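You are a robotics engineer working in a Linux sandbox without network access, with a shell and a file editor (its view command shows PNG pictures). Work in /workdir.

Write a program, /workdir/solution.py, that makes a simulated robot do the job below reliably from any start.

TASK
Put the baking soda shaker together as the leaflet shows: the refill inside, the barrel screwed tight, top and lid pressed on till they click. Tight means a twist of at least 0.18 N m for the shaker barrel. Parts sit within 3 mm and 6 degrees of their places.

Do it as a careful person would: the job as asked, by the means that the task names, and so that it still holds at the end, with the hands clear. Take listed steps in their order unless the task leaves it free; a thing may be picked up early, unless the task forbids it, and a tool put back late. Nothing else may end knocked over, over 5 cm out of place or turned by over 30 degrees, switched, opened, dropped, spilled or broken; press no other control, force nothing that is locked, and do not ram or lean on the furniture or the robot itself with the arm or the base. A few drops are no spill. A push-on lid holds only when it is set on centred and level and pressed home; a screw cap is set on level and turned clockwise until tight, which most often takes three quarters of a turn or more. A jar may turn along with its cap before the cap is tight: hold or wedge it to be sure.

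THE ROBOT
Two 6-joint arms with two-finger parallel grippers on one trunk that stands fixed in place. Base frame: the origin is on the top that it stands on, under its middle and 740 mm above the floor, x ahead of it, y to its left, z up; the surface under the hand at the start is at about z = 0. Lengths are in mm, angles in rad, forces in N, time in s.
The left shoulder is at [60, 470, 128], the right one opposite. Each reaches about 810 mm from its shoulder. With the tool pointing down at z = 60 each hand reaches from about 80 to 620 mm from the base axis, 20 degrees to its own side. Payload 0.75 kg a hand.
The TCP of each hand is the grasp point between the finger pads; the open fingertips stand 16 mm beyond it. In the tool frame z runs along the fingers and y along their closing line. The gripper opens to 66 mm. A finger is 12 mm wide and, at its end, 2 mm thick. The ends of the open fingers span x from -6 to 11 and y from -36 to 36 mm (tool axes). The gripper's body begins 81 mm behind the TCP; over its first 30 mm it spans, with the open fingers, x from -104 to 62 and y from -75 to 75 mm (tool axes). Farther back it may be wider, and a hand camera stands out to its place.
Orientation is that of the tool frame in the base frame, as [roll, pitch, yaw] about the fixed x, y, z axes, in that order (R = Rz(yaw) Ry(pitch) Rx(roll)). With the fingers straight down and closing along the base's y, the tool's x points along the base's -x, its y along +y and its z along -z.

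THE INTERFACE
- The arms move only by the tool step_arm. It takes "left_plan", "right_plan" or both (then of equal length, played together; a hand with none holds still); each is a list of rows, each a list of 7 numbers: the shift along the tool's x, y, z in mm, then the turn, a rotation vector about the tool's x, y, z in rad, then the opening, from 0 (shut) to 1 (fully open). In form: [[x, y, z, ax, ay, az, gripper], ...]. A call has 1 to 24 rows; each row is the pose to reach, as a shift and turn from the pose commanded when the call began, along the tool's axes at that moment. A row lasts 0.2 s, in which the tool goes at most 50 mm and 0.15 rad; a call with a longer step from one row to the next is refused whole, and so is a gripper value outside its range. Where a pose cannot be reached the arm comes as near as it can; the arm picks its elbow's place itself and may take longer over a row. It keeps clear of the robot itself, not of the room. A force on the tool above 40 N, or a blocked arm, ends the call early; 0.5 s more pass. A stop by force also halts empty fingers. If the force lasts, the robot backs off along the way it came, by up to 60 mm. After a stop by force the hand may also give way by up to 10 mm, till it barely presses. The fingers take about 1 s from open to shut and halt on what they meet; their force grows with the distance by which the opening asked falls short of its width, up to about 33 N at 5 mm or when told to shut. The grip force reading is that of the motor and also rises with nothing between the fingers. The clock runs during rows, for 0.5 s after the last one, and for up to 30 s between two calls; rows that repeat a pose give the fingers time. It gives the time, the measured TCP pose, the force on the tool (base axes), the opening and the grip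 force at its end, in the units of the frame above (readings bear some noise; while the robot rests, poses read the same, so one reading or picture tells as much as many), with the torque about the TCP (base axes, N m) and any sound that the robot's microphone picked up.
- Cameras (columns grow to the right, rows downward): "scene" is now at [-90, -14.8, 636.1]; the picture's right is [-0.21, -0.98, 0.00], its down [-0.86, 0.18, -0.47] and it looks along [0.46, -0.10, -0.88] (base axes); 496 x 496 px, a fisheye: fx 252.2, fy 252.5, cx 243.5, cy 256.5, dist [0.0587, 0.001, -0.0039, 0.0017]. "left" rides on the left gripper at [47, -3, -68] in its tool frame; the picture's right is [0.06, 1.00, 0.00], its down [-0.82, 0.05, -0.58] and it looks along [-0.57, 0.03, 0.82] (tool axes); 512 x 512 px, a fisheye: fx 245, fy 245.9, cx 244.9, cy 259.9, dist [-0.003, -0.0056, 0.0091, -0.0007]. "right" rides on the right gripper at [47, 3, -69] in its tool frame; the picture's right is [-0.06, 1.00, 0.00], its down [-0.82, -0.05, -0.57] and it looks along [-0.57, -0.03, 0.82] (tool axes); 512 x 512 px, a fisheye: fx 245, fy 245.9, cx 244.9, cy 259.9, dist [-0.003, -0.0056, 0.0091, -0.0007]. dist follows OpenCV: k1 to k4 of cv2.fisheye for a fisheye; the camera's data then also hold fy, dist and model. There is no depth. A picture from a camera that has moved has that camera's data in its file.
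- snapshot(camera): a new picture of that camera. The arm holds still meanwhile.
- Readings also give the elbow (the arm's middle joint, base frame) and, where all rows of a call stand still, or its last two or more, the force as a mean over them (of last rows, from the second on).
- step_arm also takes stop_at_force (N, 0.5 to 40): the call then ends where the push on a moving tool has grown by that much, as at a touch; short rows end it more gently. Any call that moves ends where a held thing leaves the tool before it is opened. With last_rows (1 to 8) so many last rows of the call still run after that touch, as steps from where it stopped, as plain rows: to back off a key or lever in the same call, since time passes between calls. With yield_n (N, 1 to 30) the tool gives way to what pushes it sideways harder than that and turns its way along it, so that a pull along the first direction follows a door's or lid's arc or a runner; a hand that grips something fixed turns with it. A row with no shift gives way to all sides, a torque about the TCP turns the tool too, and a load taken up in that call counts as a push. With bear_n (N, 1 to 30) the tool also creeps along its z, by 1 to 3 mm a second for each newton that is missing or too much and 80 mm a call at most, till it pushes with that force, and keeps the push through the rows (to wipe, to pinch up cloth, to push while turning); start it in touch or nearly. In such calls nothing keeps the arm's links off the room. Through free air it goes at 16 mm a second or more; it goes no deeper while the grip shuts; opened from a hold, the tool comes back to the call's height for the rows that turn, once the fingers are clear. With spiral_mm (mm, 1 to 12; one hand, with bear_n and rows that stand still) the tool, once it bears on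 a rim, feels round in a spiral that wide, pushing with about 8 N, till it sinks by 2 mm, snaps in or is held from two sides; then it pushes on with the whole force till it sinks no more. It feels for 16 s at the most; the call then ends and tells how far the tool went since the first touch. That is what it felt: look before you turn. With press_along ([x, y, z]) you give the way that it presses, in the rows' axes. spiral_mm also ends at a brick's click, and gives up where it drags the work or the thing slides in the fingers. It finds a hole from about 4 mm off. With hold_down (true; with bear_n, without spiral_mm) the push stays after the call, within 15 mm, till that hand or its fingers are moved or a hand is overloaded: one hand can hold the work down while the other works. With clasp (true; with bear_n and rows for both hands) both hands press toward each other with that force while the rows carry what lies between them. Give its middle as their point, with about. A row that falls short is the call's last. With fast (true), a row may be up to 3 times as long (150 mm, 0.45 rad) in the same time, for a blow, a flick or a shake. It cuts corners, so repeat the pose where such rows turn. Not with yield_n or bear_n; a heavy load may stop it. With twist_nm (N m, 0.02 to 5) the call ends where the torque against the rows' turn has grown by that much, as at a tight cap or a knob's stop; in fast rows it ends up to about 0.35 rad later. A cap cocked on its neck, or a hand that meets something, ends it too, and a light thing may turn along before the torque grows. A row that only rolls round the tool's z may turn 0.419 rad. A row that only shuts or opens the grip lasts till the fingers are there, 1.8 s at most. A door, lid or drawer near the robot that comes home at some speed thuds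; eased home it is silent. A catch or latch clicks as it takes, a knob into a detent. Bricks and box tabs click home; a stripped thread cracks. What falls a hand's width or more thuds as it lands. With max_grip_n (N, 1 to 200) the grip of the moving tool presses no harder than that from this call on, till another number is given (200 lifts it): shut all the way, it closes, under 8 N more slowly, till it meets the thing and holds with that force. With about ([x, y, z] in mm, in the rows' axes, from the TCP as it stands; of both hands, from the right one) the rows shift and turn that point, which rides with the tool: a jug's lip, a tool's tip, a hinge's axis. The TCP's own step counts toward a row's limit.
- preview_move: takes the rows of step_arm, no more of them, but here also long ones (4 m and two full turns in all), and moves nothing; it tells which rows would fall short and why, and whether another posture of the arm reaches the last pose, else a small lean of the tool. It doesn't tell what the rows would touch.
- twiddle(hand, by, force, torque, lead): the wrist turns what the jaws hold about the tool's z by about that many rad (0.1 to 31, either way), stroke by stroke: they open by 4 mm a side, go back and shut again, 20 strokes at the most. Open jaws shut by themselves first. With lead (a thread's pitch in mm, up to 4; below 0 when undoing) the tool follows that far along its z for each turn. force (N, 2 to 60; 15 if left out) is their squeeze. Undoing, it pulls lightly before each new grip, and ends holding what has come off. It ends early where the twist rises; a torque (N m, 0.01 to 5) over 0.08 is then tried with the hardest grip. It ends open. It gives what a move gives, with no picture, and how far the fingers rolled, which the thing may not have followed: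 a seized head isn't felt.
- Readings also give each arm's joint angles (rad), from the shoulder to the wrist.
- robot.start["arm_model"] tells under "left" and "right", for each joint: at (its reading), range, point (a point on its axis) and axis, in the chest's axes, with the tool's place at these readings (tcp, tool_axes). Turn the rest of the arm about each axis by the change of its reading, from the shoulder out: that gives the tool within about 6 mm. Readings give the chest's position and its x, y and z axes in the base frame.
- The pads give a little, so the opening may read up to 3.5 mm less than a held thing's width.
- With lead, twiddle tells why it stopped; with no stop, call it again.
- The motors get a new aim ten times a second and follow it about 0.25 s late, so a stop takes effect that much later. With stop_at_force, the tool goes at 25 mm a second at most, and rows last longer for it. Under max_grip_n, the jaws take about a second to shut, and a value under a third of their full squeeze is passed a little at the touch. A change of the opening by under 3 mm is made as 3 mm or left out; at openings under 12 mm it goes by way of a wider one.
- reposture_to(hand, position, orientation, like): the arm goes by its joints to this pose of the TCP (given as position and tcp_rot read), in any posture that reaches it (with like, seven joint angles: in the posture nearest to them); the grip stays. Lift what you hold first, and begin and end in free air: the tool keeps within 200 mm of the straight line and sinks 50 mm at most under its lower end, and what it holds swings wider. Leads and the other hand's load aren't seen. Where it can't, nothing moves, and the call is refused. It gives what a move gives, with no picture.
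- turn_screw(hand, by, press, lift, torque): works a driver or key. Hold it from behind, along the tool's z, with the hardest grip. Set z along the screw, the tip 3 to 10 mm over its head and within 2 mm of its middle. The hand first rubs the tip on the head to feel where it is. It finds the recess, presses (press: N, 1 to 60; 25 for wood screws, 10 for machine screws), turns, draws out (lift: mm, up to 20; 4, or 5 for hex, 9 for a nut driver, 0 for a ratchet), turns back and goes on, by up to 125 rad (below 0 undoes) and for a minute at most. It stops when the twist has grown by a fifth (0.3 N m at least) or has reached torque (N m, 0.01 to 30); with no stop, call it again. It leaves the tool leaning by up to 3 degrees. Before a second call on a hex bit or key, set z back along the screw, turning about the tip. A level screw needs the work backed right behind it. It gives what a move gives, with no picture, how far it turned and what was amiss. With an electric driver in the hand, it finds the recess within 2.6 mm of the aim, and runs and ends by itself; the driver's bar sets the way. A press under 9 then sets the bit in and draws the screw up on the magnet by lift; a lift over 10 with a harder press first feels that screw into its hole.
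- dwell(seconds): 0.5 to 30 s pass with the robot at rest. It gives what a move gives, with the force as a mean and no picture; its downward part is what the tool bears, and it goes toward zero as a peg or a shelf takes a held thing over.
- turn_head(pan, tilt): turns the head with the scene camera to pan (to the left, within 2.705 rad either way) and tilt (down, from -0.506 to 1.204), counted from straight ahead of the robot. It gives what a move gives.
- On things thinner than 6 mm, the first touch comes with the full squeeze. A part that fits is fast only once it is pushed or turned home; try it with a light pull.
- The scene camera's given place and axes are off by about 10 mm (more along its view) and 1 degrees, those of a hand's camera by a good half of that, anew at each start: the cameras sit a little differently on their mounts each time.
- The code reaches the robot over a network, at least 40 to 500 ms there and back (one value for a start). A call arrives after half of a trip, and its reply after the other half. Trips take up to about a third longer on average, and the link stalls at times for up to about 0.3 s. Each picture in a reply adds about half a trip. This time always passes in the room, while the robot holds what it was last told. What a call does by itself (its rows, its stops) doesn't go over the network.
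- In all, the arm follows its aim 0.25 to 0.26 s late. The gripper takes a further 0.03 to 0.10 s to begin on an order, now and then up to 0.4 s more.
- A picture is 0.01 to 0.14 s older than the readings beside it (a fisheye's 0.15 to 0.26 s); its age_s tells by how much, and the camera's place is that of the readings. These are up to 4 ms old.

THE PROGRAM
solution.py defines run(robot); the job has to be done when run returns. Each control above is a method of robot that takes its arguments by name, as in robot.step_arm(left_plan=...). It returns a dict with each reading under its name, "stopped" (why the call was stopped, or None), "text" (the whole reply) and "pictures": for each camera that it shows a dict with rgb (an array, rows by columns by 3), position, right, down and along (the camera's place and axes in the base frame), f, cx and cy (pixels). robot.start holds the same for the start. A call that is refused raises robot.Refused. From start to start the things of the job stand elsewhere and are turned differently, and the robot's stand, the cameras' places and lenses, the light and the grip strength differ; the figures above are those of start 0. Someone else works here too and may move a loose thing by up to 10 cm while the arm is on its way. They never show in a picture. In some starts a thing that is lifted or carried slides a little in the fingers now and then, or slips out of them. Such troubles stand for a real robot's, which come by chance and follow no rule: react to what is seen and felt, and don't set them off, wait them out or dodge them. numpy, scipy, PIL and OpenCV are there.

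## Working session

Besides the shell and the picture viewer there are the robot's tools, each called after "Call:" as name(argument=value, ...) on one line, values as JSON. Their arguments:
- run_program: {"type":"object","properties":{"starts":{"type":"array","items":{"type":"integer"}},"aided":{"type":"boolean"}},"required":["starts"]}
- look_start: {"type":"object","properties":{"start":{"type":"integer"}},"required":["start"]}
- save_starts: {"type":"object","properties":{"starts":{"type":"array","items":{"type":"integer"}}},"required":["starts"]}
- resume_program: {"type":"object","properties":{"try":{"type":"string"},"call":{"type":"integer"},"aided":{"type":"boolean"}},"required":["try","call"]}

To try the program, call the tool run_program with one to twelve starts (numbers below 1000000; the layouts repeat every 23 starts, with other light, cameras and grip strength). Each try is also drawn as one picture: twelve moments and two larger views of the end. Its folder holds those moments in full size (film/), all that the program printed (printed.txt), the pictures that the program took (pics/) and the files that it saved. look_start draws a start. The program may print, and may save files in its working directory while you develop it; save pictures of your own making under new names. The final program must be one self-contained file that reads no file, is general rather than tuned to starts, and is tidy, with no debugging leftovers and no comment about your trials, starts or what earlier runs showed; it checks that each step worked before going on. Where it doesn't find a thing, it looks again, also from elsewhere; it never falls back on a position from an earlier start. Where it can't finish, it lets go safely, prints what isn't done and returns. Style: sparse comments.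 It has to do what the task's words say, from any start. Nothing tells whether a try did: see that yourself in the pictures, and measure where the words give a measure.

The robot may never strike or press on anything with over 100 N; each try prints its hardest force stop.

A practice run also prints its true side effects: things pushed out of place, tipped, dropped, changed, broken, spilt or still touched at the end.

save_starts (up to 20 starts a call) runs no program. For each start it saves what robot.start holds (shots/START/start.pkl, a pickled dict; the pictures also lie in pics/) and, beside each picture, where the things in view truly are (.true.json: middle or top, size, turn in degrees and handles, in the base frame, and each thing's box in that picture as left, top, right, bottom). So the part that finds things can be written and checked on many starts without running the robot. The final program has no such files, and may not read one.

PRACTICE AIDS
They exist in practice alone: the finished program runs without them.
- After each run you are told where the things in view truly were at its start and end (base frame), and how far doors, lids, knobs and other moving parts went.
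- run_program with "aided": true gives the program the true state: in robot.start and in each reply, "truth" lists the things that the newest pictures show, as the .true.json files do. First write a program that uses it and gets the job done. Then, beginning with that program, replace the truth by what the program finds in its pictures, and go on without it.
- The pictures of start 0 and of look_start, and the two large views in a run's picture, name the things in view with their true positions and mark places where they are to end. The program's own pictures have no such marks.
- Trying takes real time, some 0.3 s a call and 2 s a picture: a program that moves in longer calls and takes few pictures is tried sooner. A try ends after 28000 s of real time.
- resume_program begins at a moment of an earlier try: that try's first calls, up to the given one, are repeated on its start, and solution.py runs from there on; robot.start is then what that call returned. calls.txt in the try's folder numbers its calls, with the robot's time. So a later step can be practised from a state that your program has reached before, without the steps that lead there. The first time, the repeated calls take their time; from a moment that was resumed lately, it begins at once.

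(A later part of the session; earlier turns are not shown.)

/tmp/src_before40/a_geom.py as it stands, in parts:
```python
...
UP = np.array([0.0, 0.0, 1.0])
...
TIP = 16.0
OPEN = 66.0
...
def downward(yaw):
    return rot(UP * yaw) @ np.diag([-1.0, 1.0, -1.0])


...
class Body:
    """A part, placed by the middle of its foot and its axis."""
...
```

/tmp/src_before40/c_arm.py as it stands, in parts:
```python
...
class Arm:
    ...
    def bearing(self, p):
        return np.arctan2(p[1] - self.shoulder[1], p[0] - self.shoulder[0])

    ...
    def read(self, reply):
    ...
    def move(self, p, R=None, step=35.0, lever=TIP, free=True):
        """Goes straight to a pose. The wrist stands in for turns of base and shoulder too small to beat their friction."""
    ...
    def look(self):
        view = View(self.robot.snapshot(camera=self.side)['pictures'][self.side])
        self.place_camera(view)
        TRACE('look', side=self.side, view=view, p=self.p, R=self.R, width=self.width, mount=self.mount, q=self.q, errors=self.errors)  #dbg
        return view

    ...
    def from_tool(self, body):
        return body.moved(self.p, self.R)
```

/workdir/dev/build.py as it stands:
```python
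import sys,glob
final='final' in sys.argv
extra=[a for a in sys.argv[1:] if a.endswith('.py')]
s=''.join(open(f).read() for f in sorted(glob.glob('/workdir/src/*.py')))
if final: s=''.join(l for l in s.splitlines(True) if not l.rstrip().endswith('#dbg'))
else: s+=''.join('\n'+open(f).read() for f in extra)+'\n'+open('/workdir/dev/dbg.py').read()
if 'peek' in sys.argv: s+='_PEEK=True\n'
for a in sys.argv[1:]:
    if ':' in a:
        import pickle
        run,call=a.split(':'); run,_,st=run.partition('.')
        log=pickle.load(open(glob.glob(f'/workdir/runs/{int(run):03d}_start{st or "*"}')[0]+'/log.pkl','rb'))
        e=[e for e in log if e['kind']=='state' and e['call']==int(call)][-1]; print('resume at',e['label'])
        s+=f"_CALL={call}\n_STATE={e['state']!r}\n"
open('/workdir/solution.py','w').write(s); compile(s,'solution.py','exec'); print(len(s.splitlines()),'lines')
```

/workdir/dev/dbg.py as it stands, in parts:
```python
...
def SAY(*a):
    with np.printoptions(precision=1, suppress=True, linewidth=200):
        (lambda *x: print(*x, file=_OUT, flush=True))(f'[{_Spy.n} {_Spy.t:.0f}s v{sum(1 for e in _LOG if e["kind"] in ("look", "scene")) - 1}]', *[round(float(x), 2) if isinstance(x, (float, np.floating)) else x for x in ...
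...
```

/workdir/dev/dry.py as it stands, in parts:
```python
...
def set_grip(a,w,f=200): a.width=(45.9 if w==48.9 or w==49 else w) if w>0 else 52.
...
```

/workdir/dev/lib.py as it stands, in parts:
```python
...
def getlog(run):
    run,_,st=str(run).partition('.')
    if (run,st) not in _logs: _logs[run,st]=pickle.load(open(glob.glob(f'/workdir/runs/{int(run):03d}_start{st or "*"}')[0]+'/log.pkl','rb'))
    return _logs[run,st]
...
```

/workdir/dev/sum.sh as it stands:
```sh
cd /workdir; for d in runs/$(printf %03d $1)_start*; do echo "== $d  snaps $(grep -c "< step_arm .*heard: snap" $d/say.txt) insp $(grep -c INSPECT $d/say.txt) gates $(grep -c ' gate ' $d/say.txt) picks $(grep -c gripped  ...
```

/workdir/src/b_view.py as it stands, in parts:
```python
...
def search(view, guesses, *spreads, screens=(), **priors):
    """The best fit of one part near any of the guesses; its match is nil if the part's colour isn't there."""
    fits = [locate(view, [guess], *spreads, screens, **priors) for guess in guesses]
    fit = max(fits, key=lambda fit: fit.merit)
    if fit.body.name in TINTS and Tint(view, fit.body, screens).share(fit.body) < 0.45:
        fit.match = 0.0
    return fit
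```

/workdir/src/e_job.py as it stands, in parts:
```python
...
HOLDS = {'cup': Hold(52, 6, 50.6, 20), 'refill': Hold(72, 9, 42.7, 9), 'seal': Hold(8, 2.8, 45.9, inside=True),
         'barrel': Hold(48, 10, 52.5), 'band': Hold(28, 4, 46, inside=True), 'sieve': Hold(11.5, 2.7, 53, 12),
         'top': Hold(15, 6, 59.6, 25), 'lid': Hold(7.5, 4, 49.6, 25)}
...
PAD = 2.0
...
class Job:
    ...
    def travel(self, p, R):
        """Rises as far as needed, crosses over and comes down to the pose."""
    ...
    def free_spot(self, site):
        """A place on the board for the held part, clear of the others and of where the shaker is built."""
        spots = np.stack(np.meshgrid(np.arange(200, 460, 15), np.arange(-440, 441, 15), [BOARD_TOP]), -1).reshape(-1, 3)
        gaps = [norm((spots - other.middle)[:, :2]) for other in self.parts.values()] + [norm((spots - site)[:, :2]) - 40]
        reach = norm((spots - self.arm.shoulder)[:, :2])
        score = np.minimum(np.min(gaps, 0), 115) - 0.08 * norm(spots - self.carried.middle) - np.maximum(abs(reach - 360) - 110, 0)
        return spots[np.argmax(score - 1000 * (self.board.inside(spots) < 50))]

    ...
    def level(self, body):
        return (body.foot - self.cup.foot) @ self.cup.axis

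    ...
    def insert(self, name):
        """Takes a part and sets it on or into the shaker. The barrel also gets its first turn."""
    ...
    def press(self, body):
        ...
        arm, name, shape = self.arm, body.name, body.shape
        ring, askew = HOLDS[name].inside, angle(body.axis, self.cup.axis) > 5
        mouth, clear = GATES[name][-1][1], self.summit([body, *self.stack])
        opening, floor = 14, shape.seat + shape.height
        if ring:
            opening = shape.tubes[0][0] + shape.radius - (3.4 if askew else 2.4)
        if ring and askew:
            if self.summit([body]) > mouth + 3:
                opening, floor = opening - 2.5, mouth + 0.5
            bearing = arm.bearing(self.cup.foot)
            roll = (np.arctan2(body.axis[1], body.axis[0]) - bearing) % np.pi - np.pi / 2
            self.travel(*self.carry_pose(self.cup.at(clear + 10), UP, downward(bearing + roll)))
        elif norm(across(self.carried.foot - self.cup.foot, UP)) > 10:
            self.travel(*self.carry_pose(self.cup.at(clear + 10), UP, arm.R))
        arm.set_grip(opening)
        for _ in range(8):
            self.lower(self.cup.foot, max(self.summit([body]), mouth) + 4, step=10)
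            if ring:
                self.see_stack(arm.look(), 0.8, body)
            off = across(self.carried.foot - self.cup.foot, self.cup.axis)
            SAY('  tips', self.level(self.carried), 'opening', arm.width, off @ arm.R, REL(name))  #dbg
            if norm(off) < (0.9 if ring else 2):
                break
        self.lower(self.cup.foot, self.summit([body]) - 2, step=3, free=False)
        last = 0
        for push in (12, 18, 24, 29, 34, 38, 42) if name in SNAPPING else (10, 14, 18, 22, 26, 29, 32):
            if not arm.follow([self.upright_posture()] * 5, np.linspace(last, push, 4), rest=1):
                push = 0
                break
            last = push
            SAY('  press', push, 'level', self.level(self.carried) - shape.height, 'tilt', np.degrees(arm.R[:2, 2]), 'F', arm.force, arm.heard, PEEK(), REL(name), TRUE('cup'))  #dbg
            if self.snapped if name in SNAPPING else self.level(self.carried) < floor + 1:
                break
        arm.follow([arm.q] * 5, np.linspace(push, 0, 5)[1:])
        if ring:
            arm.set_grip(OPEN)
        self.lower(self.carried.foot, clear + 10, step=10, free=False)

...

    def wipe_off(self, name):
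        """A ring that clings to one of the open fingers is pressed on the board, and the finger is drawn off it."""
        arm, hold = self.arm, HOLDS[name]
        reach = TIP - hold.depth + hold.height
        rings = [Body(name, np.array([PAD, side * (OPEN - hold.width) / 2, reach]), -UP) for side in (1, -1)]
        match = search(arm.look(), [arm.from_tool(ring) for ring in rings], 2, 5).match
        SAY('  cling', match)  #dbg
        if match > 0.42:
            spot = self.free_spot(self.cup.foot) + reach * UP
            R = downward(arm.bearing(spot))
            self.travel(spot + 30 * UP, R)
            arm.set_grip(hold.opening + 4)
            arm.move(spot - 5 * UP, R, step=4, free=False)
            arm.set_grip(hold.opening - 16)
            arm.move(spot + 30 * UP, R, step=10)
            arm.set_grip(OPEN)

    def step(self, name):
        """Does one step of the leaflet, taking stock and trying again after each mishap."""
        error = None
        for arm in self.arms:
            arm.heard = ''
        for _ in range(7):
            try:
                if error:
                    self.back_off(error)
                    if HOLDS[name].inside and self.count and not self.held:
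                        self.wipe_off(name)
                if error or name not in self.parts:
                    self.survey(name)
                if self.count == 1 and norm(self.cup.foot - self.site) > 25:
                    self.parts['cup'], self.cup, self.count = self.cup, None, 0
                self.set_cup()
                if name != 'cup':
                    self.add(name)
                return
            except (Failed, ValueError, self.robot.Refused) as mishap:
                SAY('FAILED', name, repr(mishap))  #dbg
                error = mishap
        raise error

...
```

```bash
cd /workdir; grep -v "travel\|  stack" runs/042_start83/say.txt | cut -c1-170
```

```text
[181 234s v0]   cling 0.5
[193 254s v1] survey cup[210.  10.  38.]t0 T(210,10,38 t0 y89) seal[336. 127.  13.]t0 T(334,126,13 t0 y9) barrel[150. 145.  35.]t13 T(150,143,35 t14 y-4) band[ 275. -362.
[193 254s v1] grip plan seal left room 60.5 lean 0.0 q [ 0.9  0.4  1.6 -0.   1.1 -0. ]
[196 260s v2]   find seal 0.76 moved [-1.3 -0.3 -0.7] ang 1.67 tool [ 3.4 -2.4 55.7] T(334,126,13 t0 y9)
[198 261s v3]   find seal 0.82 moved [-0.6 -0.5 -0.2] ang 0.6 tool [ 2.1 -2.2 32.1] T(334,126,13 t0 y9)
[200 262s v4]   find seal 0.79 moved [-0.7 -0.7 -0.4] ang 0.2 tool [ 2.2 -1.5 31.6] T(334,126,13 t0 y9)
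[202 264s v5]   find seal 0.8 moved [ 0.9  0.2 -0.4] ang 0.29 tool [ 2.   0.1 21.9] T(334,126,13 t0 y9)
[202 264s v5]   miss [-0.1  0.1  0.7]
[204 267s v5] gripped seal 46.3 0.1
[206 268s v6]   held seal 0.62 foot [ 1.8 -0.2 21.4] axis [-0.6 -0. ] w 46.3
[206 268s v6] CHECK holding seal
[210 276s v7]   held seal 0.62 foot [ 1.9 -0.1 21.5] axis [-0.6 -0. ] w 46.3
[213 279s v8]   held seal 0.62 foot [ 1.9 -0.1 21.5] axis [-0.6 -0. ] w 46.3
[213 279s v8]   gate refill goal 4 gap 3.24 off [ 1.3  0.8 -0. ] F [ 3.4 -8.   1.4] R(-1,1,83.0 t1)
[215 280s v9]   held seal 0.64 foot [ 1.9 -0.1 21.5] axis [-0.6 -0. ] w 46.3
[215 280s v9]   gate refill goal -4.5 gap -4.64 off [-1.3  1.1  0. ] F [ 2.1 -7.8  2.8] R(2,2,76.0 t1)
[217 282s v10]   held seal 0.62 foot [ 1.8 -0.1 20.9] axis [-0.6 -0. ] w 46.3
[217 282s v10]   gate cup goal 4 gap 1.56 off [-1.8  0.4  0. ] F [ 0.7 -1.6  3.7] R(1,2,59.0 t0)
[219 284s v11]   held seal 0.62 foot [ 1.9 -0.1 20.9] axis [-0.6 -0. ] w 46.3
[219 284s v11]   gate cup goal 3 gap 3.05 off [-0.4  0.   0. ] F [-0.3  2.7 -2.3] R(0,1,60.0 t0)
[221 285s v12]   held seal 0.66 foot [ 2.1 -0.1 20.8] axis [-0.6 -0. ] w 46.3
[221 285s v12]   gate cup goal -4.5 gap -3.75 off [ 0.   0.6 -0. ] F [  3.8 -10.7   4.2] R(0,1,54.0 t2)
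[227 292s v13]   tips 65.76 opening 53.5 [ 0.2  1.6 -0. ] R(0,1,54.0 t2)
[229 294s v14]   tips 67.11 opening 53.5 [ 0.6 -2.4  0. ] R(0,1,54.0 t2)
[231 295s v15]   tips 67.89 opening 53.5 [ 0.2 -1.1  0. ] R(0,1,54.0 t2)
[233 296s v16]   tips 66.6 opening 53.5 [-0.3  0.5  0. ] R(0,1,54.0 t2)
[235 300s v16]   press 10 level 54.8 tilt [-0.   0.3] F [ 2.2 -5.7  7.4]   R(0,1,54.0 t2) T(210,11,38 t0 y91)
[236 301s v16]   press 14 level 53.61 tilt [-0.1  0.2] F [-3.7  8.9  6.8]   R(0,1,52.0 t1) T(210,11,38 t0 y91)
[237 303s v16]   press 18 level 52.91 tilt [-0.1  0.2] F [-1.   1.1 12.9]   R(0,1,52.0 t1) T(210,11,38 t0 y91)
[238 304s v16]   press 22 level 51.0 tilt [-0.1  0.2] F [ 1.9 -4.9 16.5]   R(0,1,50.0 t1) T(210,11,38 t0 y91)
[239 306s v16]   press 26 level 45.17 tilt [-0.1  0.6] F [ 0.1 -2.7 14.4]   R(0,0,44.0 t1) T(210,12,38 t0 y91)
[240 308s v16]   press 29 level 41.16 tilt [-0.2  0.7] F [-1.7  5.9 14.9]   R(0,0,40.0 t0) T(210,12,38 t0 y91)
[241 309s v16]   press 32 level 41.08 tilt [-0.1  0.3] F [ 3.  -7.9 32.7]   R(0,0,40.0 t0) T(210,12,38 t0 y91)
[251 322s v18] INSPECT seal 0.66 level 40.51 ang 3.47 dir -33.69 off 0.71 R(0,1,40.0 t0) T(210,11,38 t0 y90)
```

```bash
cd /workdir; python3 - <<'E'
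p='src/e_job.py'; s=open(p).read()
def rep(a,b):
    global s
    assert s.count(a)==1,(s.count(a),a); s=s.replace(a,b)
old=s[s.index("    def wipe_off(self, name):"):s.index("    def step(self, name):")]
rep(old,'''    def wipe_off_seal(self):
        """If the seal clings to one of the open fingers, presses it on the board and draws the finger off it."""
        arm, hold = self.arm, HOLDS['seal']
        reach = TIP - hold.depth + hold.height
        rings = [Body('seal', np.array([PAD, side * (OPEN - hold.width) / 2, reach]), -UP) for side in (1, -1)]
        if search(arm.look(), [arm.from_tool(ring) for ring in rings], 2, 5).match > 0.33:
            SAY('  CLINGS')  #dbg
            spot = self.free_spot(self.cup.foot) + reach * UP
            R = downward(arm.bearing(spot))
            self.travel(spot + 30 * UP, R)
            arm.set_grip(40)
            arm.move(spot - 5 * UP, R, step=4, free=False)
            arm.set_grip(20)
            arm.move(spot + 30 * UP, R, step=10)
            arm.set_grip(OPEN)

''')
rep("""                    if HOLDS[name].inside and self.count and not self.held:
                        self.wipe_off(name)""","""                    if name == 'seal' and self.cup and not self.held:
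                        self.wipe_off_seal()""")
rep("(10, 14, 18, 22, 26, 29, 32):","(10, 14, 18, 22, 26, 29, 32, 35):")
rep("self.level(self.carried) < floor + 1:\n                break\n        arm.follow","self.level(self.carried) < floor + 1.5:\n                break\n        arm.follow")
rep("opening, floor = opening - 2.5, mouth + 0.5","opening, floor = opening - 2.5, mouth")
open(p,'w').write(s)
E
python3 dev/build.py; rm -rf /tmp/src_run43; cp -r src /tmp/src_run43
```

```text
1689 lines
```

Call:
run_program(starts=[92,93,94,95,96,97,98,99,100,101,102,103], aided=false)

```text
start 92: the program ran to its end; ended at 627 s after 469 calls; force stops 0; side effects: none; picture: runs/043_start92/film.png
truly, at the start (base frame, mm): shaker cup middle [171.0, 228.0, 38.0], turned 101.0 degrees; baking soda refill middle [218.0, -161.0, 50.0], turned 105.0 degrees; shaker seal middle [297.0, 363.0, 13.0], turned 167.0 degrees; grip band middle [147.0, -49.0, 20.0], turned 49.0 degrees; lump sieve middle [314.0, 83.0, 17.0], turned 38.0 degrees; shaker barrel middle [130.0, 107.0, 29.0], turned -39.0 degrees; sprinkler top middle [225.0, -271.0, 25.0], turned 156.0 degrees; shaker lid middle [142.0, -140.0, 11.0], turned -18.0 degrees
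truly, at the end (base frame, mm): shaker cup middle [209.0, 10.0, 38.0], turned 22.0 degrees; shaker seal middle [209.0, 10.0, 53.0], turned -147.0 degrees; grip band middle [209.0, 10.0, 84.0], turned 14.0 degrees; lump sieve middle [208.0, 9.0, 115.0], turned 59.0 degrees; shaker barrel middle [209.0, 10.0, 86.0], turned -17.0 degrees; sprinkler top middle [209.0, 10.0, 119.0], turned 74.0 degrees; shaker lid middle [209.0, 10.0, 133.0], turned -43.0 degrees
real 857 cpu 84

start 93: the program ran to its end; ended at 613 s after 451 calls; force stops 0; side effects: none; picture: runs/043_start93/film.png
truly, at the start (base frame, mm): shaker cup middle [321.0, -17.0, 38.0], turned 39.0 degrees; baking soda refill middle [215.0, -13.0, 50.0], turned 127.0 degrees; shaker seal middle [332.0, 158.0, 13.0], turned -112.0 degrees; grip band middle [267.0, -166.0, 23.0], turned 76.0 degrees; lump sieve middle [322.0, -361.0, 17.0], turned 162.0 degrees; shaker barrel middle [147.0, 170.0, 35.0], turned -142.0 degrees; sprinkler top middle [19.0, -189.0, 16.0], turned -14.0 degrees; shaker lid middle [107.0, -14.0, 6.0], turned -90.0 degrees; shaker board middle [370.0, -70.0, 5.0], turned -90.0 degrees
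truly, at the end (base frame, mm): shaker cup middle [244.0, 7.0, 38.0], turned 36.0 degrees; shaker seal middle [244.0, 7.0, 53.0], turned -37.0 degrees; grip band middle [244.0, 7.0, 84.0], turned -16.0 degrees; shaker barrel middle [244.0, 7.0, 86.0], turned -118.0 degrees; sprinkler top middle [244.0, 7.0, 119.0], turned -149.0 degrees; shaker lid middle [244.0, 7.0, 133.0], turned 1.0 degrees
real 829 cpu 82

start 94: the program ran to its end; ended at 652 s after 481 calls; force stops 0; side effects: none; picture: runs/043_start94/film.png
truly, at the start (base frame, mm): shaker cup middle [146.0, 59.0, 35.0], turned -55.0 degrees; baking soda refill middle [210.0, 314.0, 50.0], turned -78.0 degrees; shaker seal middle [197.0, 150.0, 13.0], turned 106.0 degrees; grip band middle [268.0, 39.0, 23.0], turned -75.0 degrees; lump sieve middle [160.0, -163.0, 15.0], turned -95.0 degrees; shaker barrel middle [302.0, 147.0, 38.0], turned 10.0 degrees; sprinkler top middle [248.0, -339.0, 25.0], turned 61.0 degrees; shaker lid middle [306.0, -118.0, 15.0], turned 23.0 degrees; shaker board middle [370.0, 30.0, 5.0], turned -90.0 degrees; shaker leaflet middle [678.0, -4.0, 133.0], turned -90.0 degrees
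truly, at the end (base frame, mm): shaker cup middle [209.0, 0.0, 38.0], turned -143.0 degrees; baking soda refill middle [210.0, 0.0, 55.0], turned -176.0 degrees; shaker seal middle [209.0, 1.0, 53.0], turned -163.0 degrees; grip band middle [210.0, 0.0, 84.0], turned 23.0 degrees; lump sieve middle [210.0, 0.0, 115.0], turned -129.0 degrees; shaker barrel middle [209.0, 0.0, 86.0], turned 73.0 degrees; sprinkler top middle [209.0, 0.0, 119.0], turned -6.0 degrees; shaker lid middle [209.0, 0.0, 133.0], turned -65.0 degrees
real 903 cpu 94

start 95: the program ran to its end; ended at 638 s after 401 calls; force stops 0; side effects: none; picture: runs/043_start95/film.png
truly, at the start (base frame, mm): shaker cup middle [167.0, 25.0, 38.0], turned 63.0 degrees; baking soda refill middle [201.0, 297.0, 50.0], turned -173.0 degrees; shaker seal middle [289.0, 154.0, 13.0], turned -13.0 degrees; grip band middle [312.0, -413.0, 22.0], turned -92.0 degrees; lump sieve middle [299.0, -84.0, 17.0], turned -2.0 degrees; shaker barrel middle [192.0, 148.0, 38.0], turned -34.0 degrees; sprinkler top middle [203.0, -320.0, 25.0], turned -117.0 degrees; shaker lid middle [269.0, -229.0, 15.0], turned -14.0 degrees; shaker board middle [354.0, -6.0, 5.0], turned -89.0 degrees; shaker leaflet middle [680.0, -82.0, 133.0], turned -90.0 degrees
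truly, at the end (base frame, mm): shaker cup middle [200.0, -1.0, 38.0], turned 48.0 degrees; baking soda refill middle [201.0, -2.0, 55.0], turned -109.0 degrees; shaker seal middle [200.0, -1.0, 53.0], turned 43.0 degrees; grip band middle [200.0, 0.0, 84.0], turned -32.0 degrees; lump sieve middle [201.0, -1.0, 115.0], turned -91.0 degrees; shaker barrel middle [200.0, -1.0, 86.0], turned 43.0 degrees; sprinkler top middle [200.0, -1.0, 119.0], turned 167.0 degrees; shaker lid middle [200.0, -1.0, 133.0], turned -94.0 degrees
real 898 cpu 81

start 96: the program ran to its end; ended at 517 s after 375 calls; force stops 0; side effects: none; picture: runs/043_start96/film.png
truly, at the start (base frame, mm): shaker cup middle [303.0, 27.0, 38.0], turned 103.0 degrees; baking soda refill middle [169.0, 335.0, 50.0], turned -80.0 degrees; shaker seal middle [310.0, 398.0, 13.0], turned -132.0 degrees; grip band middle [286.0, -215.0, 23.0], turned -22.0 degrees; lump sieve middle [185.0, -293.0, 17.0], turned -16.0 degrees; shaker barrel middle [66.0, 146.0, 29.0], turned 170.0 degrees; sprinkler top middle [309.0, -126.0, 25.0], turned -76.0 degrees; shaker lid middle [158.0, -206.0, 15.0], turned 34.0 degrees; shaker board middle [362.0, 37.0, 5.0], turned -91.0 degrees; shaker leaflet middle [680.0, 29.0, 133.0], turned -91.0 degrees
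truly, at the end (base frame, mm): shaker cup middle [206.0, 3.0, 38.0], turned 82.0 degrees; baking soda refill middle [206.0, 3.0, 55.0], turned -30.0 degrees; shaker seal middle [206.0, 4.0, 53.0], turned -98.0 degrees; grip band middle [206.0, 2.0, 84.0], turned -98.0 degrees; lump sieve middle [206.0, 4.0, 115.0], turned -109.0 degrees; shaker barrel middle [206.0, 3.0, 86.0], turned -120.0 degrees; sprinkler top middle [206.0, 3.0, 119.0], turned -160.0 degrees; shaker lid middle [206.0, 3.0, 133.0], turned 3.0 degrees
real 758 cpu 74

start 97: the program ran to its end; ended at 847 s after 485 calls; force stops 0; side effects: none; picture: runs/043_start97/film.png
truly, at the start (base frame, mm): shaker cup middle [305.0, 149.0, 38.0], turned -113.0 degrees; baking soda refill middle [102.0, 130.0, 21.0], turned -93.0 degrees; shaker seal middle [248.0, 264.0, 13.0], turned 31.0 degrees; grip band middle [207.0, 44.0, 23.0], turned -158.0 degrees; lump sieve middle [145.0, -95.0, 12.0], turned -132.0 degrees; shaker barrel middle [331.0, 491.0, 38.0], turned 69.0 degrees; sprinkler top middle [303.0, -279.0, 23.0], turned -60.0 degrees; shaker lid middle [193.0, -180.0, 15.0], turned -147.0 degrees; shaker board middle [370.0, 130.0, 5.0], turned -90.0 degrees; shaker leaflet middle [683.0, 159.0, 133.0], turned -90.0 degrees
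truly, at the end (base frame, mm): shaker cup middle [248.0, -1.0, 38.0], turned 164.0 degrees; baking soda refill middle [248.0, -1.0, 55.0], turned -88.0 degrees; shaker seal middle [247.0, -1.0, 53.0], turned 49.0 degrees; grip band middle [247.0, -1.0, 84.0], turned -47.0 degrees; lump sieve middle [248.0, -1.0, 115.0], turned -164.0 degrees; shaker barrel middle [248.0, -1.0, 86.0], turned 27.0 degrees; sprinkler top middle [248.0, -1.0, 119.0], turned 179.0 degrees; shaker lid middle [248.0, -1.0, 133.0], turned 130.0 degrees; shaker board middle [370.0, 130.0, 5.0], turned -90.0 degrees
real 1054 cpu 86

start 98: the program ran to its end; ended at 612 s after 416 calls; force stops 0; side effects: none; picture: runs/043_start98/film.png
truly, at the start (base frame, mm): shaker cup middle [317.0, 341.0, 38.0], turned 94.0 degrees; baking soda refill middle [270.0, 241.0, 50.0], turned -147.0 degrees; shaker seal middle [191.0, 348.0, 13.0], turned -105.0 degrees; grip band middle [217.0, 12.0, 23.0], turned 4.0 degrees; lump sieve middle [293.0, -354.0, 17.0], turned 160.0 degrees; shaker barrel middle [152.0, 254.0, 36.0], turned -176.0 degrees; sprinkler top middle [206.0, -259.0, 25.0], turned -158.0 degrees; shaker lid middle [189.0, -160.0, 15.0], turned -153.0 degrees; shaker board middle [367.0, 42.0, 5.0], turned -90.0 degrees; shaker leaflet middle [677.0, 30.0, 133.0], turned -90.0 degrees
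truly, at the end (base frame, mm): shaker cup middle [214.0, 17.0, 38.0], turned 51.0 degrees; baking soda refill middle [213.0, 17.0, 55.0], turned -70.0 degrees; shaker seal middle [213.0, 18.0, 53.0], turned -30.0 degrees; grip band middle [214.0, 17.0, 84.0], turned 103.0 degrees; lump sieve middle [214.0, 17.0, 115.0], turned 31.0 degrees; shaker barrel middle [214.0, 17.0, 86.0], turned 31.0 degrees; sprinkler top middle [214.0, 17.0, 119.0], turned 116.0 degrees; shaker lid middle [214.0, 17.0, 133.0], turned 109.0 degrees
real 843 cpu 81

start 99: the program ran to its end; ended at 625 s after 462 calls; force stops 0; side effects: none; picture: runs/043_start99/film.png
truly, at the start (base frame, mm): shaker cup middle [148.0, -104.0, 35.0], turned -15.0 degrees; baking soda refill middle [290.0, -80.0, 50.0], turned -126.0 degrees; shaker seal middle [231.0, 382.0, 13.0], turned 82.0 degrees; grip band middle [47.0, -100.0, 14.0], turned -116.0 degrees; lump sieve middle [155.0, 20.0, 14.0], turned 121.0 degrees; shaker barrel middle [272.0, 289.0, 38.0], turned 148.0 degrees; sprinkler top middle [284.0, -241.0, 25.0], turned 74.0 degrees; shaker lid middle [258.0, -351.0, 15.0], turned -95.0 degrees; shaker board middle [370.0, 30.0, 5.0], turned -90.0 degrees; shaker leaflet middle [677.0, 30.0, 133.0], turned -90.0 degrees
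truly, at the end (base frame, mm): shaker cup middle [204.0, 18.0, 38.0], turned 34.0 degrees; baking soda refill middle [204.0, 19.0, 55.0], turned 123.0 degrees; shaker seal middle [204.0, 19.0, 53.0], turned 117.0 degrees; grip band middle [204.0, 18.0, 84.0], turned -101.0 degrees; lump sieve middle [204.0, 19.0, 115.0], turned 117.0 degrees; shaker barrel middle [204.0, 18.0, 86.0], turned -171.0 degrees; sprinkler top middle [204.0, 18.0, 119.0], turned 0.0 degrees; shaker lid middle [204.0, 18.0, 133.0], turned -156.0 degrees
real 849 cpu 82

start 100: the program ran to its end; ended at 555 s after 388 calls; force stops 0; side effects: none; picture: runs/043_start100/film.png
truly, at the start (base frame, mm): shaker cup middle [286.0, -11.0, 38.0], turned 106.0 degrees; baking soda refill middle [236.0, 195.0, 50.0], turned 55.0 degrees; shaker seal middle [238.0, 300.0, 13.0], turned -13.0 degrees; grip band middle [204.0, -402.0, 23.0], turned -145.0 degrees; lump sieve middle [119.0, -165.0, 8.0], turned 8.0 degrees; shaker barrel middle [139.0, 81.0, 34.0], turned 22.0 degrees; sprinkler top middle [319.0, -413.0, 25.0], turned -34.0 degrees; shaker lid middle [161.0, -51.0, 14.0], turned -123.0 degrees; shaker board middle [370.0, -70.0, 5.0], turned -90.0 degrees; shaker leaflet middle [677.0, -70.0, 133.0], turned -90.0 degrees
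truly, at the end (base frame, mm): shaker cup middle [292.0, 5.0, 38.0], turned 107.0 degrees; baking soda refill middle [293.0, 6.0, 55.0], turned 150.0 degrees; shaker seal middle [293.0, 6.0, 53.0], turned 65.0 degrees; grip band middle [293.0, 5.0, 84.0], turned 151.0 degrees; lump sieve middle [292.0, 5.0, 115.0], turned -115.0 degrees; shaker barrel middle [292.0, 5.0, 86.0], turned 49.0 degrees; sprinkler top middle [292.0, 5.0, 119.0], turned -92.0 degrees; shaker lid middle [292.0, 5.0, 133.0], turned -158.0 degrees
real 788 cpu 78

start 101: the program ran to its end; ended at 735 s after 487 calls; force stops 0; side effects: none; picture: runs/043_start101/film.png
truly, at the start (base frame, mm): shaker cup middle [171.0, -265.0, 38.0], turned 156.0 degrees; baking soda refill middle [268.0, 97.0, 50.0], turned -27.0 degrees; shaker seal middle [224.0, 321.0, 13.0], turned -122.0 degrees; grip band middle [264.0, 9.0, 23.0], turned 30.0 degrees; lump sieve middle [49.0, -122.0, 8.0], turned -96.0 degrees; shaker barrel middle [106.0, -32.0, 29.0], turned 48.0 degrees; sprinkler top middle [314.0, -101.0, 25.0], turned 127.0 degrees; shaker lid middle [160.0, 58.0, 14.0], turned -11.0 degrees; shaker board middle [370.0, 30.0, 5.0], turned -90.0 degrees; shaker leaflet middle [677.0, 30.0, 133.0], turned -90.0 degrees
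truly, at the end (base frame, mm): shaker cup middle [212.0, 2.0, 38.0], turned -140.0 degrees; shaker seal middle [211.0, 3.0, 53.0], turned -53.0 degrees; grip band middle [211.0, 1.0, 84.0], turned -83.0 degrees; shaker barrel middle [212.0, 2.0, 86.0], turned -77.0 degrees; sprinkler top middle [212.0, 2.0, 119.0], turned 40.0 degrees; shaker lid middle [212.0, 2.0, 133.0], turned 86.0 degrees
real 983 cpu 90

start 102: the program ran to its end; ended at 568 s after 382 calls; force stops 0; side effects: none; picture: runs/043_start102/film.png
truly, at the start (base frame, mm): shaker cup middle [276.0, -10.0, 38.0], turned -45.0 degrees; baking soda refill middle [168.0, -16.0, 50.0], turned 135.0 degrees; shaker seal middle [312.0, 119.0, 13.0], turned -85.0 degrees; grip band middle [175.0, -325.0, 23.0], turned 161.0 degrees; lump sieve middle [248.0, -146.0, 17.0], turned -109.0 degrees; shaker barrel middle [213.0, 206.0, 38.0], turned -101.0 degrees; sprinkler top middle [155.0, -100.0, 23.0], turned 116.0 degrees; shaker lid middle [317.0, -387.0, 15.0], turned -105.0 degrees; shaker board middle [368.0, -62.0, 5.0], turned -90.0 degrees; shaker leaflet middle [683.0, -85.0, 133.0], turned -91.0 degrees
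truly, at the end (base frame, mm): shaker cup middle [277.0, -1.0, 38.0], turned -104.0 degrees; baking soda refill middle [276.0, -1.0, 55.0], turned -149.0 degrees; shaker seal middle [277.0, 0.0, 53.0], turned -68.0 degrees; grip band middle [276.0, -1.0, 84.0], turned 73.0 degrees; lump sieve middle [277.0, -2.0, 115.0], turned -163.0 degrees; shaker barrel middle [277.0, -1.0, 86.0], turned -72.0 degrees; sprinkler top middle [277.0, -1.0, 119.0], turned 83.0 degrees; shaker lid middle [277.0, -1.0, 133.0], turned -160.0 degrees
real 768 cpu 77

start 103: the program ran to its end; ended at 629 s after 405 calls; force stops 0; side effects: none; picture: runs/043_start103/film.png
truly, at the start (base frame, mm): shaker cup middle [120.0, 55.0, 29.0], turned -51.0 degrees; baking soda refill middle [210.0, 279.0, 50.0], turned 94.0 degrees; shaker seal middle [317.0, 63.0, 13.0], turned 27.0 degrees; grip band middle [304.0, -135.0, 23.0], turned 85.0 degrees; lump sieve middle [253.0, -381.0, 17.0], turned 77.0 degrees; shaker barrel middle [275.0, -48.0, 38.0], turned -80.0 degrees; sprinkler top middle [224.0, -277.0, 25.0], turned 133.0 degrees; shaker lid middle [118.0, -170.0, 6.0], turned 156.0 degrees; shaker board middle [370.0, -20.0, 5.0], turned -90.0 degrees; shaker leaflet middle [677.0, -20.0, 133.0], turned -90.0 degrees
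truly, at the end (base frame, mm): shaker cup middle [208.0, 29.0, 38.0], turned -118.0 degrees; baking soda refill middle [207.0, 28.0, 55.0], turned 174.0 degrees; shaker seal middle [207.0, 30.0, 53.0], turned 126.0 degrees; grip band middle [208.0, 29.0, 84.0], turned 0.0 degrees; lump sieve middle [208.0, 29.0, 115.0], turned 22.0 degrees; shaker barrel middle [208.0, 29.0, 86.0], turned -169.0 degrees; sprinkler top middle [208.0, 29.0, 119.0], turned 51.0 degrees; shaker lid middle [208.0, 29.0, 133.0], turned 47.0 degrees
real 874 cpu 80
```

```bash
cd /workdir; bash dev/sum.sh 43; cat runs/043_*/printed.txt | sort | uniq -c | head -20; for d in runs/043_*; do echo "== $d"; grep "regrip\|gripped seal\|INSPECT seal\|INSPECT barrel\|CLINGS" $d/say.txt | cut -c1-120; grep "  screw" $d/say.txt | tail -1 | cut -c1-150; done
```

```text
== runs/043_start100  snaps 2 insp 7 gates 23 picks 8 twiststop 1
== runs/043_start101  snaps 2 insp 7 gates 37 picks 10 twiststop 1
== runs/043_start102  snaps 2 insp 7 gates 21 picks 8 twiststop 0
== runs/043_start103  snaps 2 insp 7 gates 27 picks 8 twiststop 1
== runs/043_start92  snaps 2 insp 7 gates 20 picks 10 twiststop 1
[329 442s v85]   < step_arm ['stopped in row 4 (left hand): the held thing left the tool; the commanded pose is now the measured one']
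[329 442s v85] FAILED sieve Dropped('it slipped out of the fingers')
[418 556s v107] FAILED lid Failed('the lid is not where it was')
== runs/043_start93  snaps 2 insp 7 gates 24 picks 10 twiststop 1
[305 423s v82] FAILED sieve Failed('the sieve is not where it was')
== runs/043_start94  snaps 2 insp 7 gates 28 picks 11 twiststop 1
[116 156s v36]   < step_arm ['stopped in row 8 (left hand): the held thing left the tool; the commanded pose is now the measured one']
[116 156s v36] FAILED refill Dropped('it slipped out of the fingers')
== runs/043_start95  snaps 2 insp 8 gates 22 picks 8 twiststop 1
== runs/043_start96  snaps 2 insp 7 gates 20 picks 8 twiststop 1
== runs/043_start97  snaps 2 insp 8 gates 22 picks 10 twiststop 0
[433 759s v111] FAILED lid Failed('the lid is not where it was')
== runs/043_start98  snaps 2 insp 7 gates 22 picks 9 twiststop 0
== runs/043_start99  snaps 2 insp 7 gates 27 picks 10 twiststop 1
      1 real 1054 cpu 86
      1 real 758 cpu 74
      1 real 768 cpu 77
      1 real 788 cpu 78
      1 real 829 cpu 82
      1 real 843 cpu 81
      1 real 849 cpu 82
      1 real 857 cpu 84
      1 real 874 cpu 80
      1 real 898 cpu 81
      1 real 903 cpu 94
      1 real 983 cpu 90
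== runs/043_start100
[118 167s v38] gripped seal 46.2 0.1
[161 220s v50] INSPECT seal 0.62 level 40.0 ang 4.59 dir 11.29 off 0.98  
[240 344s v67] INSPECT barrel 0.77 level 48.15 ang 0.1 dir 147.92 off 0.11  
[234 337s v66]   screw 0.16 level 48.68 tilt [-0.1  0.2] F [ 2.  -4.5  2.2] T [0.14, 0.1, -0.09]    
== runs/043_start101
[183 264s v53] gripped seal 46.9 0.1
[230 324s v68] INSPECT seal 0.45 level 39.01 ang 4.22 dir 116.53 off 0.17  
[332 499s v86] INSPECT barrel 0.72 level 47.96 ang 0.4 dir -173.6 off 0.37  
[325 487s v85]   screw -1.9 level 47.7 tilt [ 0.2 -0.2] F [-1.5 -6.1 -0.4] T [0.24, 0.03, -0.05]    
== runs/043_start102
[124 187s v36] gripped seal 46.2 0.0
[162 236s v46] INSPECT seal 0.65 level 40.0 ang 1.53 dir -26.56 off 0.79  
[240 363s v61] INSPECT barrel 0.81 level 48.05 ang 0.05 dir 148.78 off 0.05  
[233 353s v60]   screw -0.91 level 45.68 tilt [0.  1.2] F [ 0.8  6.8 18.8] T [-0.24, -0.34, 0.38]    
== runs/043_start103
[117 180s v37] gripped seal 46.8 0.1
[155 236s v46] INSPECT seal 0.66 level 40.01 ang 3.93 dir -45.04 off 1.39  
[250 401s v64] INSPECT barrel 0.75 level 48.11 ang 0.04 dir -165.39 off 0.15  
[243 387s v63]   screw -2.22 level 47.73 tilt [ 0.2 -0.2] F [1.6 4.2 1.8] T [-0.06, -0.18, -0.12]    
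== runs/043_start92
[155 205s v46]   regrip 47.0
[159 209s v46] gripped seal 46.8 0.2
[199 258s v56] INSPECT seal 0.63 level 40.0 ang 3.76 dir 33.69 off 0.54  
[276 372s v71] INSPECT barrel 0.81 level 48.21 ang 0.24 dir 153.21 off 0.2  
[270 365s v70]   screw 0.12 level 45.84 tilt [-0.5  1.2] F [1.3 0.6 0. ] T [0.31, -0.17, -0.09]    
== runs/043_start93
[151 202s v47]   regrip 44.6
[155 206s v47] gripped seal 45.5 0.0
[192 253s v56] INSPECT seal 0.67 level 40.02 ang 4.39 dir -26.53 off 1.04  
[270 370s v72] INSPECT barrel 0.8 level 47.98 ang 0.13 dir 84.95 off 0.25  
[264 363s v71]   screw -0.19 level 44.93 tilt [-0.5  0.8] F [-4.   9.  -0.1] T [-0.28, -0.02, -0.04]    
== runs/043_start94
[202 276s v58] gripped seal 45.4 0.1
[240 325s v67] INSPECT seal 0.64 level 39.99 ang 2.64 dir -33.67 off 1.14  
[319 443s v82] INSPECT barrel 0.79 level 48.18 ang 0.27 dir 150.29 off 0.19  
[313 436s v81]   screw -0.24 level 45.82 tilt [-0.1  1. ] F [-2.8  5.9 -0.5] T [-0.26, -0.07, -0.04]    
== runs/043_start95
[123 189s v40] gripped seal 46.7 0.0
[162 246s v49] INSPECT seal 0.66 level 44.03 ang 12.88 dir -58.98 off 1.31  
[183 286s v52] INSPECT seal 0.63 level 42.0 ang 0.94 dir 0.0 off 0.33  
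[256 413s v67] INSPECT barrel 0.79 level 48.07 ang 0.09 dir 132.9 off 0.23  
[250 406s v66]   screw -0.13 level 45.47 tilt [-0.7  0.9] F [-2.3  6.9 -4.5] T [-0.34, 0.02, 0.01]    
== runs/043_start96
[120 161s v38] gripped seal 45.6 0.1
[157 208s v47] INSPECT seal 0.64 level 40.02 ang 4.28 dir 0.0 off 1.15  
[233 322s v62] INSPECT barrel 0.76 level 48.16 ang 0.15 dir 101.83 off 0.22  
[227 316s v61]   screw -0.23 level 46.95 tilt [-0.3  0.3] F [-1.6  6.1 -0.7] T [-0.25, -0.01, -0.04]    
== runs/043_start97
[180 308s v54] gripped seal 46.4 0.2
[220 372s v63] INSPECT seal 0.64 level 52.01 ang 1.75 dir 0.0 off 1.35  
[245 419s v66] INSPECT seal 0.62 level 40.01 ang 3.36 dir -90.0 off 0.27  
[329 574s v83] INSPECT barrel 0.76 level 48.21 ang 0.27 dir 94.65 off 0.34  
[322 563s v82]   screw -0.89 level 47.91 tilt [-0.2  0.1] F [-3.5  4.1 18.8] T [-0.21, -0.01, 0.51]    
== runs/043_start98
[141 202s v44]   regrip 47.2
[145 206s v44] gripped seal 46.6 0.1
[193 267s v58] INSPECT seal 0.67 level 40.01 ang 5.17 dir -18.39 off 1.39  
[269 396s v73] INSPECT barrel 0.76 level 47.95 ang 0.21 dir 96.99 off 0.1  
[262 388s v72]   screw 0.33 level 46.05 tilt [-0.4  0.5] F [-2.1  4.9 19.9] T [0.07, -0.07, 0.37]    
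== runs/043_start99
[157 215s v45] gripped seal 46.6 0.1
[203 269s v59] INSPECT seal 0.64 level 40.03 ang 5.04 dir -11.29 off 1.19  
[278 385s v74] INSPECT barrel 0.79 level 48.01 ang 0.1 dir 162.45 off 0.1  
[271 376s v73]   screw -0.08 level 47.64 tilt [-0.2  0.6] F [-2.6  5.8  0. ] T [-0.35, 0.0, -0.04]    
```

View /workdir/runs/043_start97/film.png

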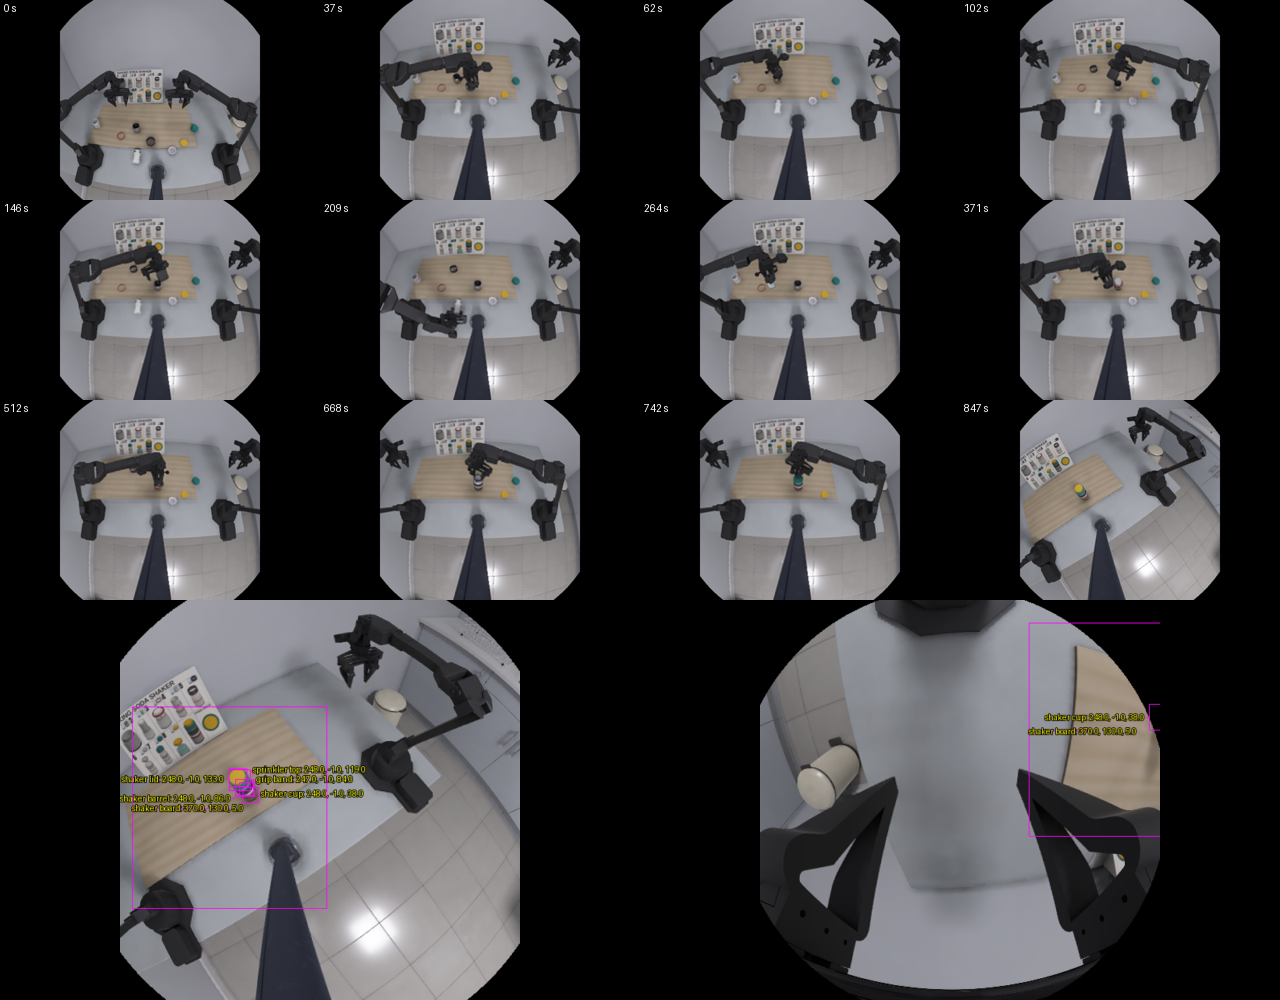

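```bash
cd /workdir; for d in runs/043_*; do echo "== $d: $(grep "  screw" $d/say.txt | sed 's/.*screw \([-0-9.]*\) level \([0-9.]*\).*F \[.* \([-0-9.]*\) *\] T \[.*, \([-0-9.]*\)\].*/\1:\4(\3)/' | tr '\n' ' ')"; grep -h "torque grew" $d/say.txt | cut -c1-260; done; python3 - <<'E'
import sys; sys.path.insert(0,'/workdir/dev')
from lib import *
log=getlog('39.85')
for e in log[::-1]:
    if e['kind']=='call' and e['reply'].get('truth'):
        t=[t for t in e['reply']['truth'] if 'barrel' in t['name']]
        if t: print(t[0]); break
E
```

```text
== runs/043_start100: 0.55:0.05(9.6) -0.72:0.06(4.9) -1.97:0.03(7.5) -2.67:0.02(7.5) 1.57:0.08(17.9) 0.31:0.01(19.7) -0.95:0.02(17.6) -2.2:0.01(18.9) -2.76:0.04(15.6) 1.55:0.05(22.3) 0.3:0.06(22.5) 0.16:-0.09(2.2) 
[234 337s v66]   < step_arm ['stopped in row 3 (left hand): the torque grew by the amount asked; the commanded pose is now the measured one']
== runs/043_start101: 2.68:0.05(12.8) -1.52:0.05(23.4) -0.26:0.08(22.3) 0.99:0.0(18.7) 2.25:0.0(15.8) 2.66:0.04(16.8) -1.54:0.04(24.6) -0.29:0.04(21.9) 0.96:0.05(19.3) 2.21:0.01(15.4) 2.77:0.05() -1.9:-0.05(-0.4) 
[325 487s v85]   < step_arm ['stopped in row 9 (right hand): the torque grew by the amount asked; the commanded pose is now the measured one']
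== runs/043_start102: 0.6:0.06(8.5) -0.65:0.04(12.4) -1.9:0.05(10.6) -2.74:0.07(4.2) 1.57:0.08(24.8) 0.32:0.04(20.7) -0.93:0.06(19.3) -2.19:0.03(21.2) -2.74:0.11(22.1) 1.54:0.11(24.5) 0.31:0.28(19.4) -0.91:0.38(18.8) 
== runs/043_start103: 2.76:0.04(8.7) -1.59:0.03(23.7) -0.34:0.01(24.3) 0.91:0.1(17.8) 2.17:0.05(16.1) 2.72:0.07(16.7) -1.55:0.05(22.9) -0.3:0.06(22.2) 0.95:0.05(20.5) 2.2:0.05(21.1) 2.76:0.06(20.1) -2.22:-0.12(1.8) 
[243 387s v63]   < step_arm ['stopped in row 7 (right hand): the torque grew by the amount asked; the commanded pose is now the measured one']
== runs/043_start92: 0.57:0.09(14.8) -0.68:0.04(13.3) -1.94:0.09(8.9) -2.77:0.03(9.3) 1.58:0.11(24.2) 0.32:0.1() -0.93:0.06(22.8) -2.18:0.09(21.3) -2.74:0.1(16.8) 1.55:0.09(19.3) 0.3:0.1(22.2) 0.12:-0.09() 
[270 365s v70]   < step_arm ['stopped in row 4 (left hand): the torque grew by the amount asked; the commanded pose is now the measured one']
== runs/043_start93: 0.51:0.08(12.1) -0.74:0.09(10.4) -1.99:0.05(12.8) -2.68:0.04(6.1) 1.52:0.05(24.7) 0.26:0.02(19.2) -0.99:0.04(20.1) -2.24:0.07() -2.65:0.05(16.3) 1.55:0.09(22.4) 0.3:0.08(20.1) -0.19:-0.04(-0.1) 
[264 363s v71]   < step_arm ['stopped in row 5 (left hand): the torque grew by the amount asked; the commanded pose is now the measured one']
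== runs/043_start94: 0.51:0.08(13.8) -0.74:0.03(9.1) -1.99:0.05(10.8) -2.69:0.07(9.9) 1.51:0.02() 0.26:0.09(17.1) -0.99:0.06(15.4) -2.24:0.08(15.1) -2.65:0.05(16.6) 1.54:0.09(21.1) 0.29:0.07() -0.24:-0.04(-0.5) 
[313 436s v81]   < step_arm ['stopped in row 5 (left hand): the torque grew by the amount asked; the commanded pose is now the measured one']
== runs/043_start95: 0.56:0.08(6.9) -0.7:0.07(10.2) -1.95:0.08() -2.78:0.08(7.1) 1.57:0.03(19.6) 0.32:0.03(16.4) -0.94:0.05(15.5) -2.2:0.03(17.5) -2.75:0.08(14.4) 1.54:-0.01(15.8) 0.28:0.02(17.9) -0.13:0.01(-4.5) 
[250 406s v66]   < step_arm ['stopped in row 4 (left hand): the torque grew by the amount asked; the commanded pose is now the measured one']
== runs/043_start96: 0.5:0.03(12.5) -0.75:0.09(10.2) -2.0:0.07() -2.7:0.05(10.5) 1.49:0.04(20.7) 0.23:0.04() -1.02:0.02(19.9) -2.28:0.05(19.8) -2.69:0.05(17.7) 1.54:0.01(20.4) 0.29:0.0(19.8) -0.23:-0.04(-0.7) 
[227 316s v61]   < step_arm ['stopped in row 5 (left hand): the torque grew by the amount asked; the commanded pose is now the measured one']
== runs/043_start97: 0.6:0.07(7.1) -0.66:0.08(11.8) -1.91:0.05(9.2) -2.74:0.03(8.2) 1.57:0.06(22.1) 0.32:0.06(20.4) -0.94:0.11() -2.19:0.05(17.3) -2.73:0.06(13.8) 1.55:0.05(17.4) 0.31:0.28(19.7) -0.89:0.51(18.8) 
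== runs/043_start98: 0.6:0.05(11.8) -0.65:0.03(8.6) -1.91:0.05(9.6) -2.74:0.01(4.1) 1.6:0.04(23.2) 0.35:0.02(20.2) -0.91:0.08(21.3) -2.17:0.03(18.6) -2.73:0.05(16.9) 1.55:0.08() 0.33:0.37(19.9) 
== runs/043_start99: 0.56:0.06(9.4) -0.7:0.08(10.9) -1.96:0.02(6.7) -2.8:0.01(8.8) 1.6:0.04(18.1) 0.34:0.07() -0.91:0.1(20.1) -2.17:0.08() -2.72:0.09(21.2) 1.54:0.11(17.2) 0.29:0.17(21.9) -0.08:-0.04() 
[271 376s v73]   < step_arm ['stopped in row 4 (left hand): the torque grew by the amount asked; the commanded pose is now the measured one']
{'name': 'shaker barrel', 'centre': [213.0, 5.0, 86.0], 'size': [59.0, 59.0, 58.0], 'yaw': -18.0, 'tilt': 0, 'foot_top_z': [57.0, 115.0]}
```

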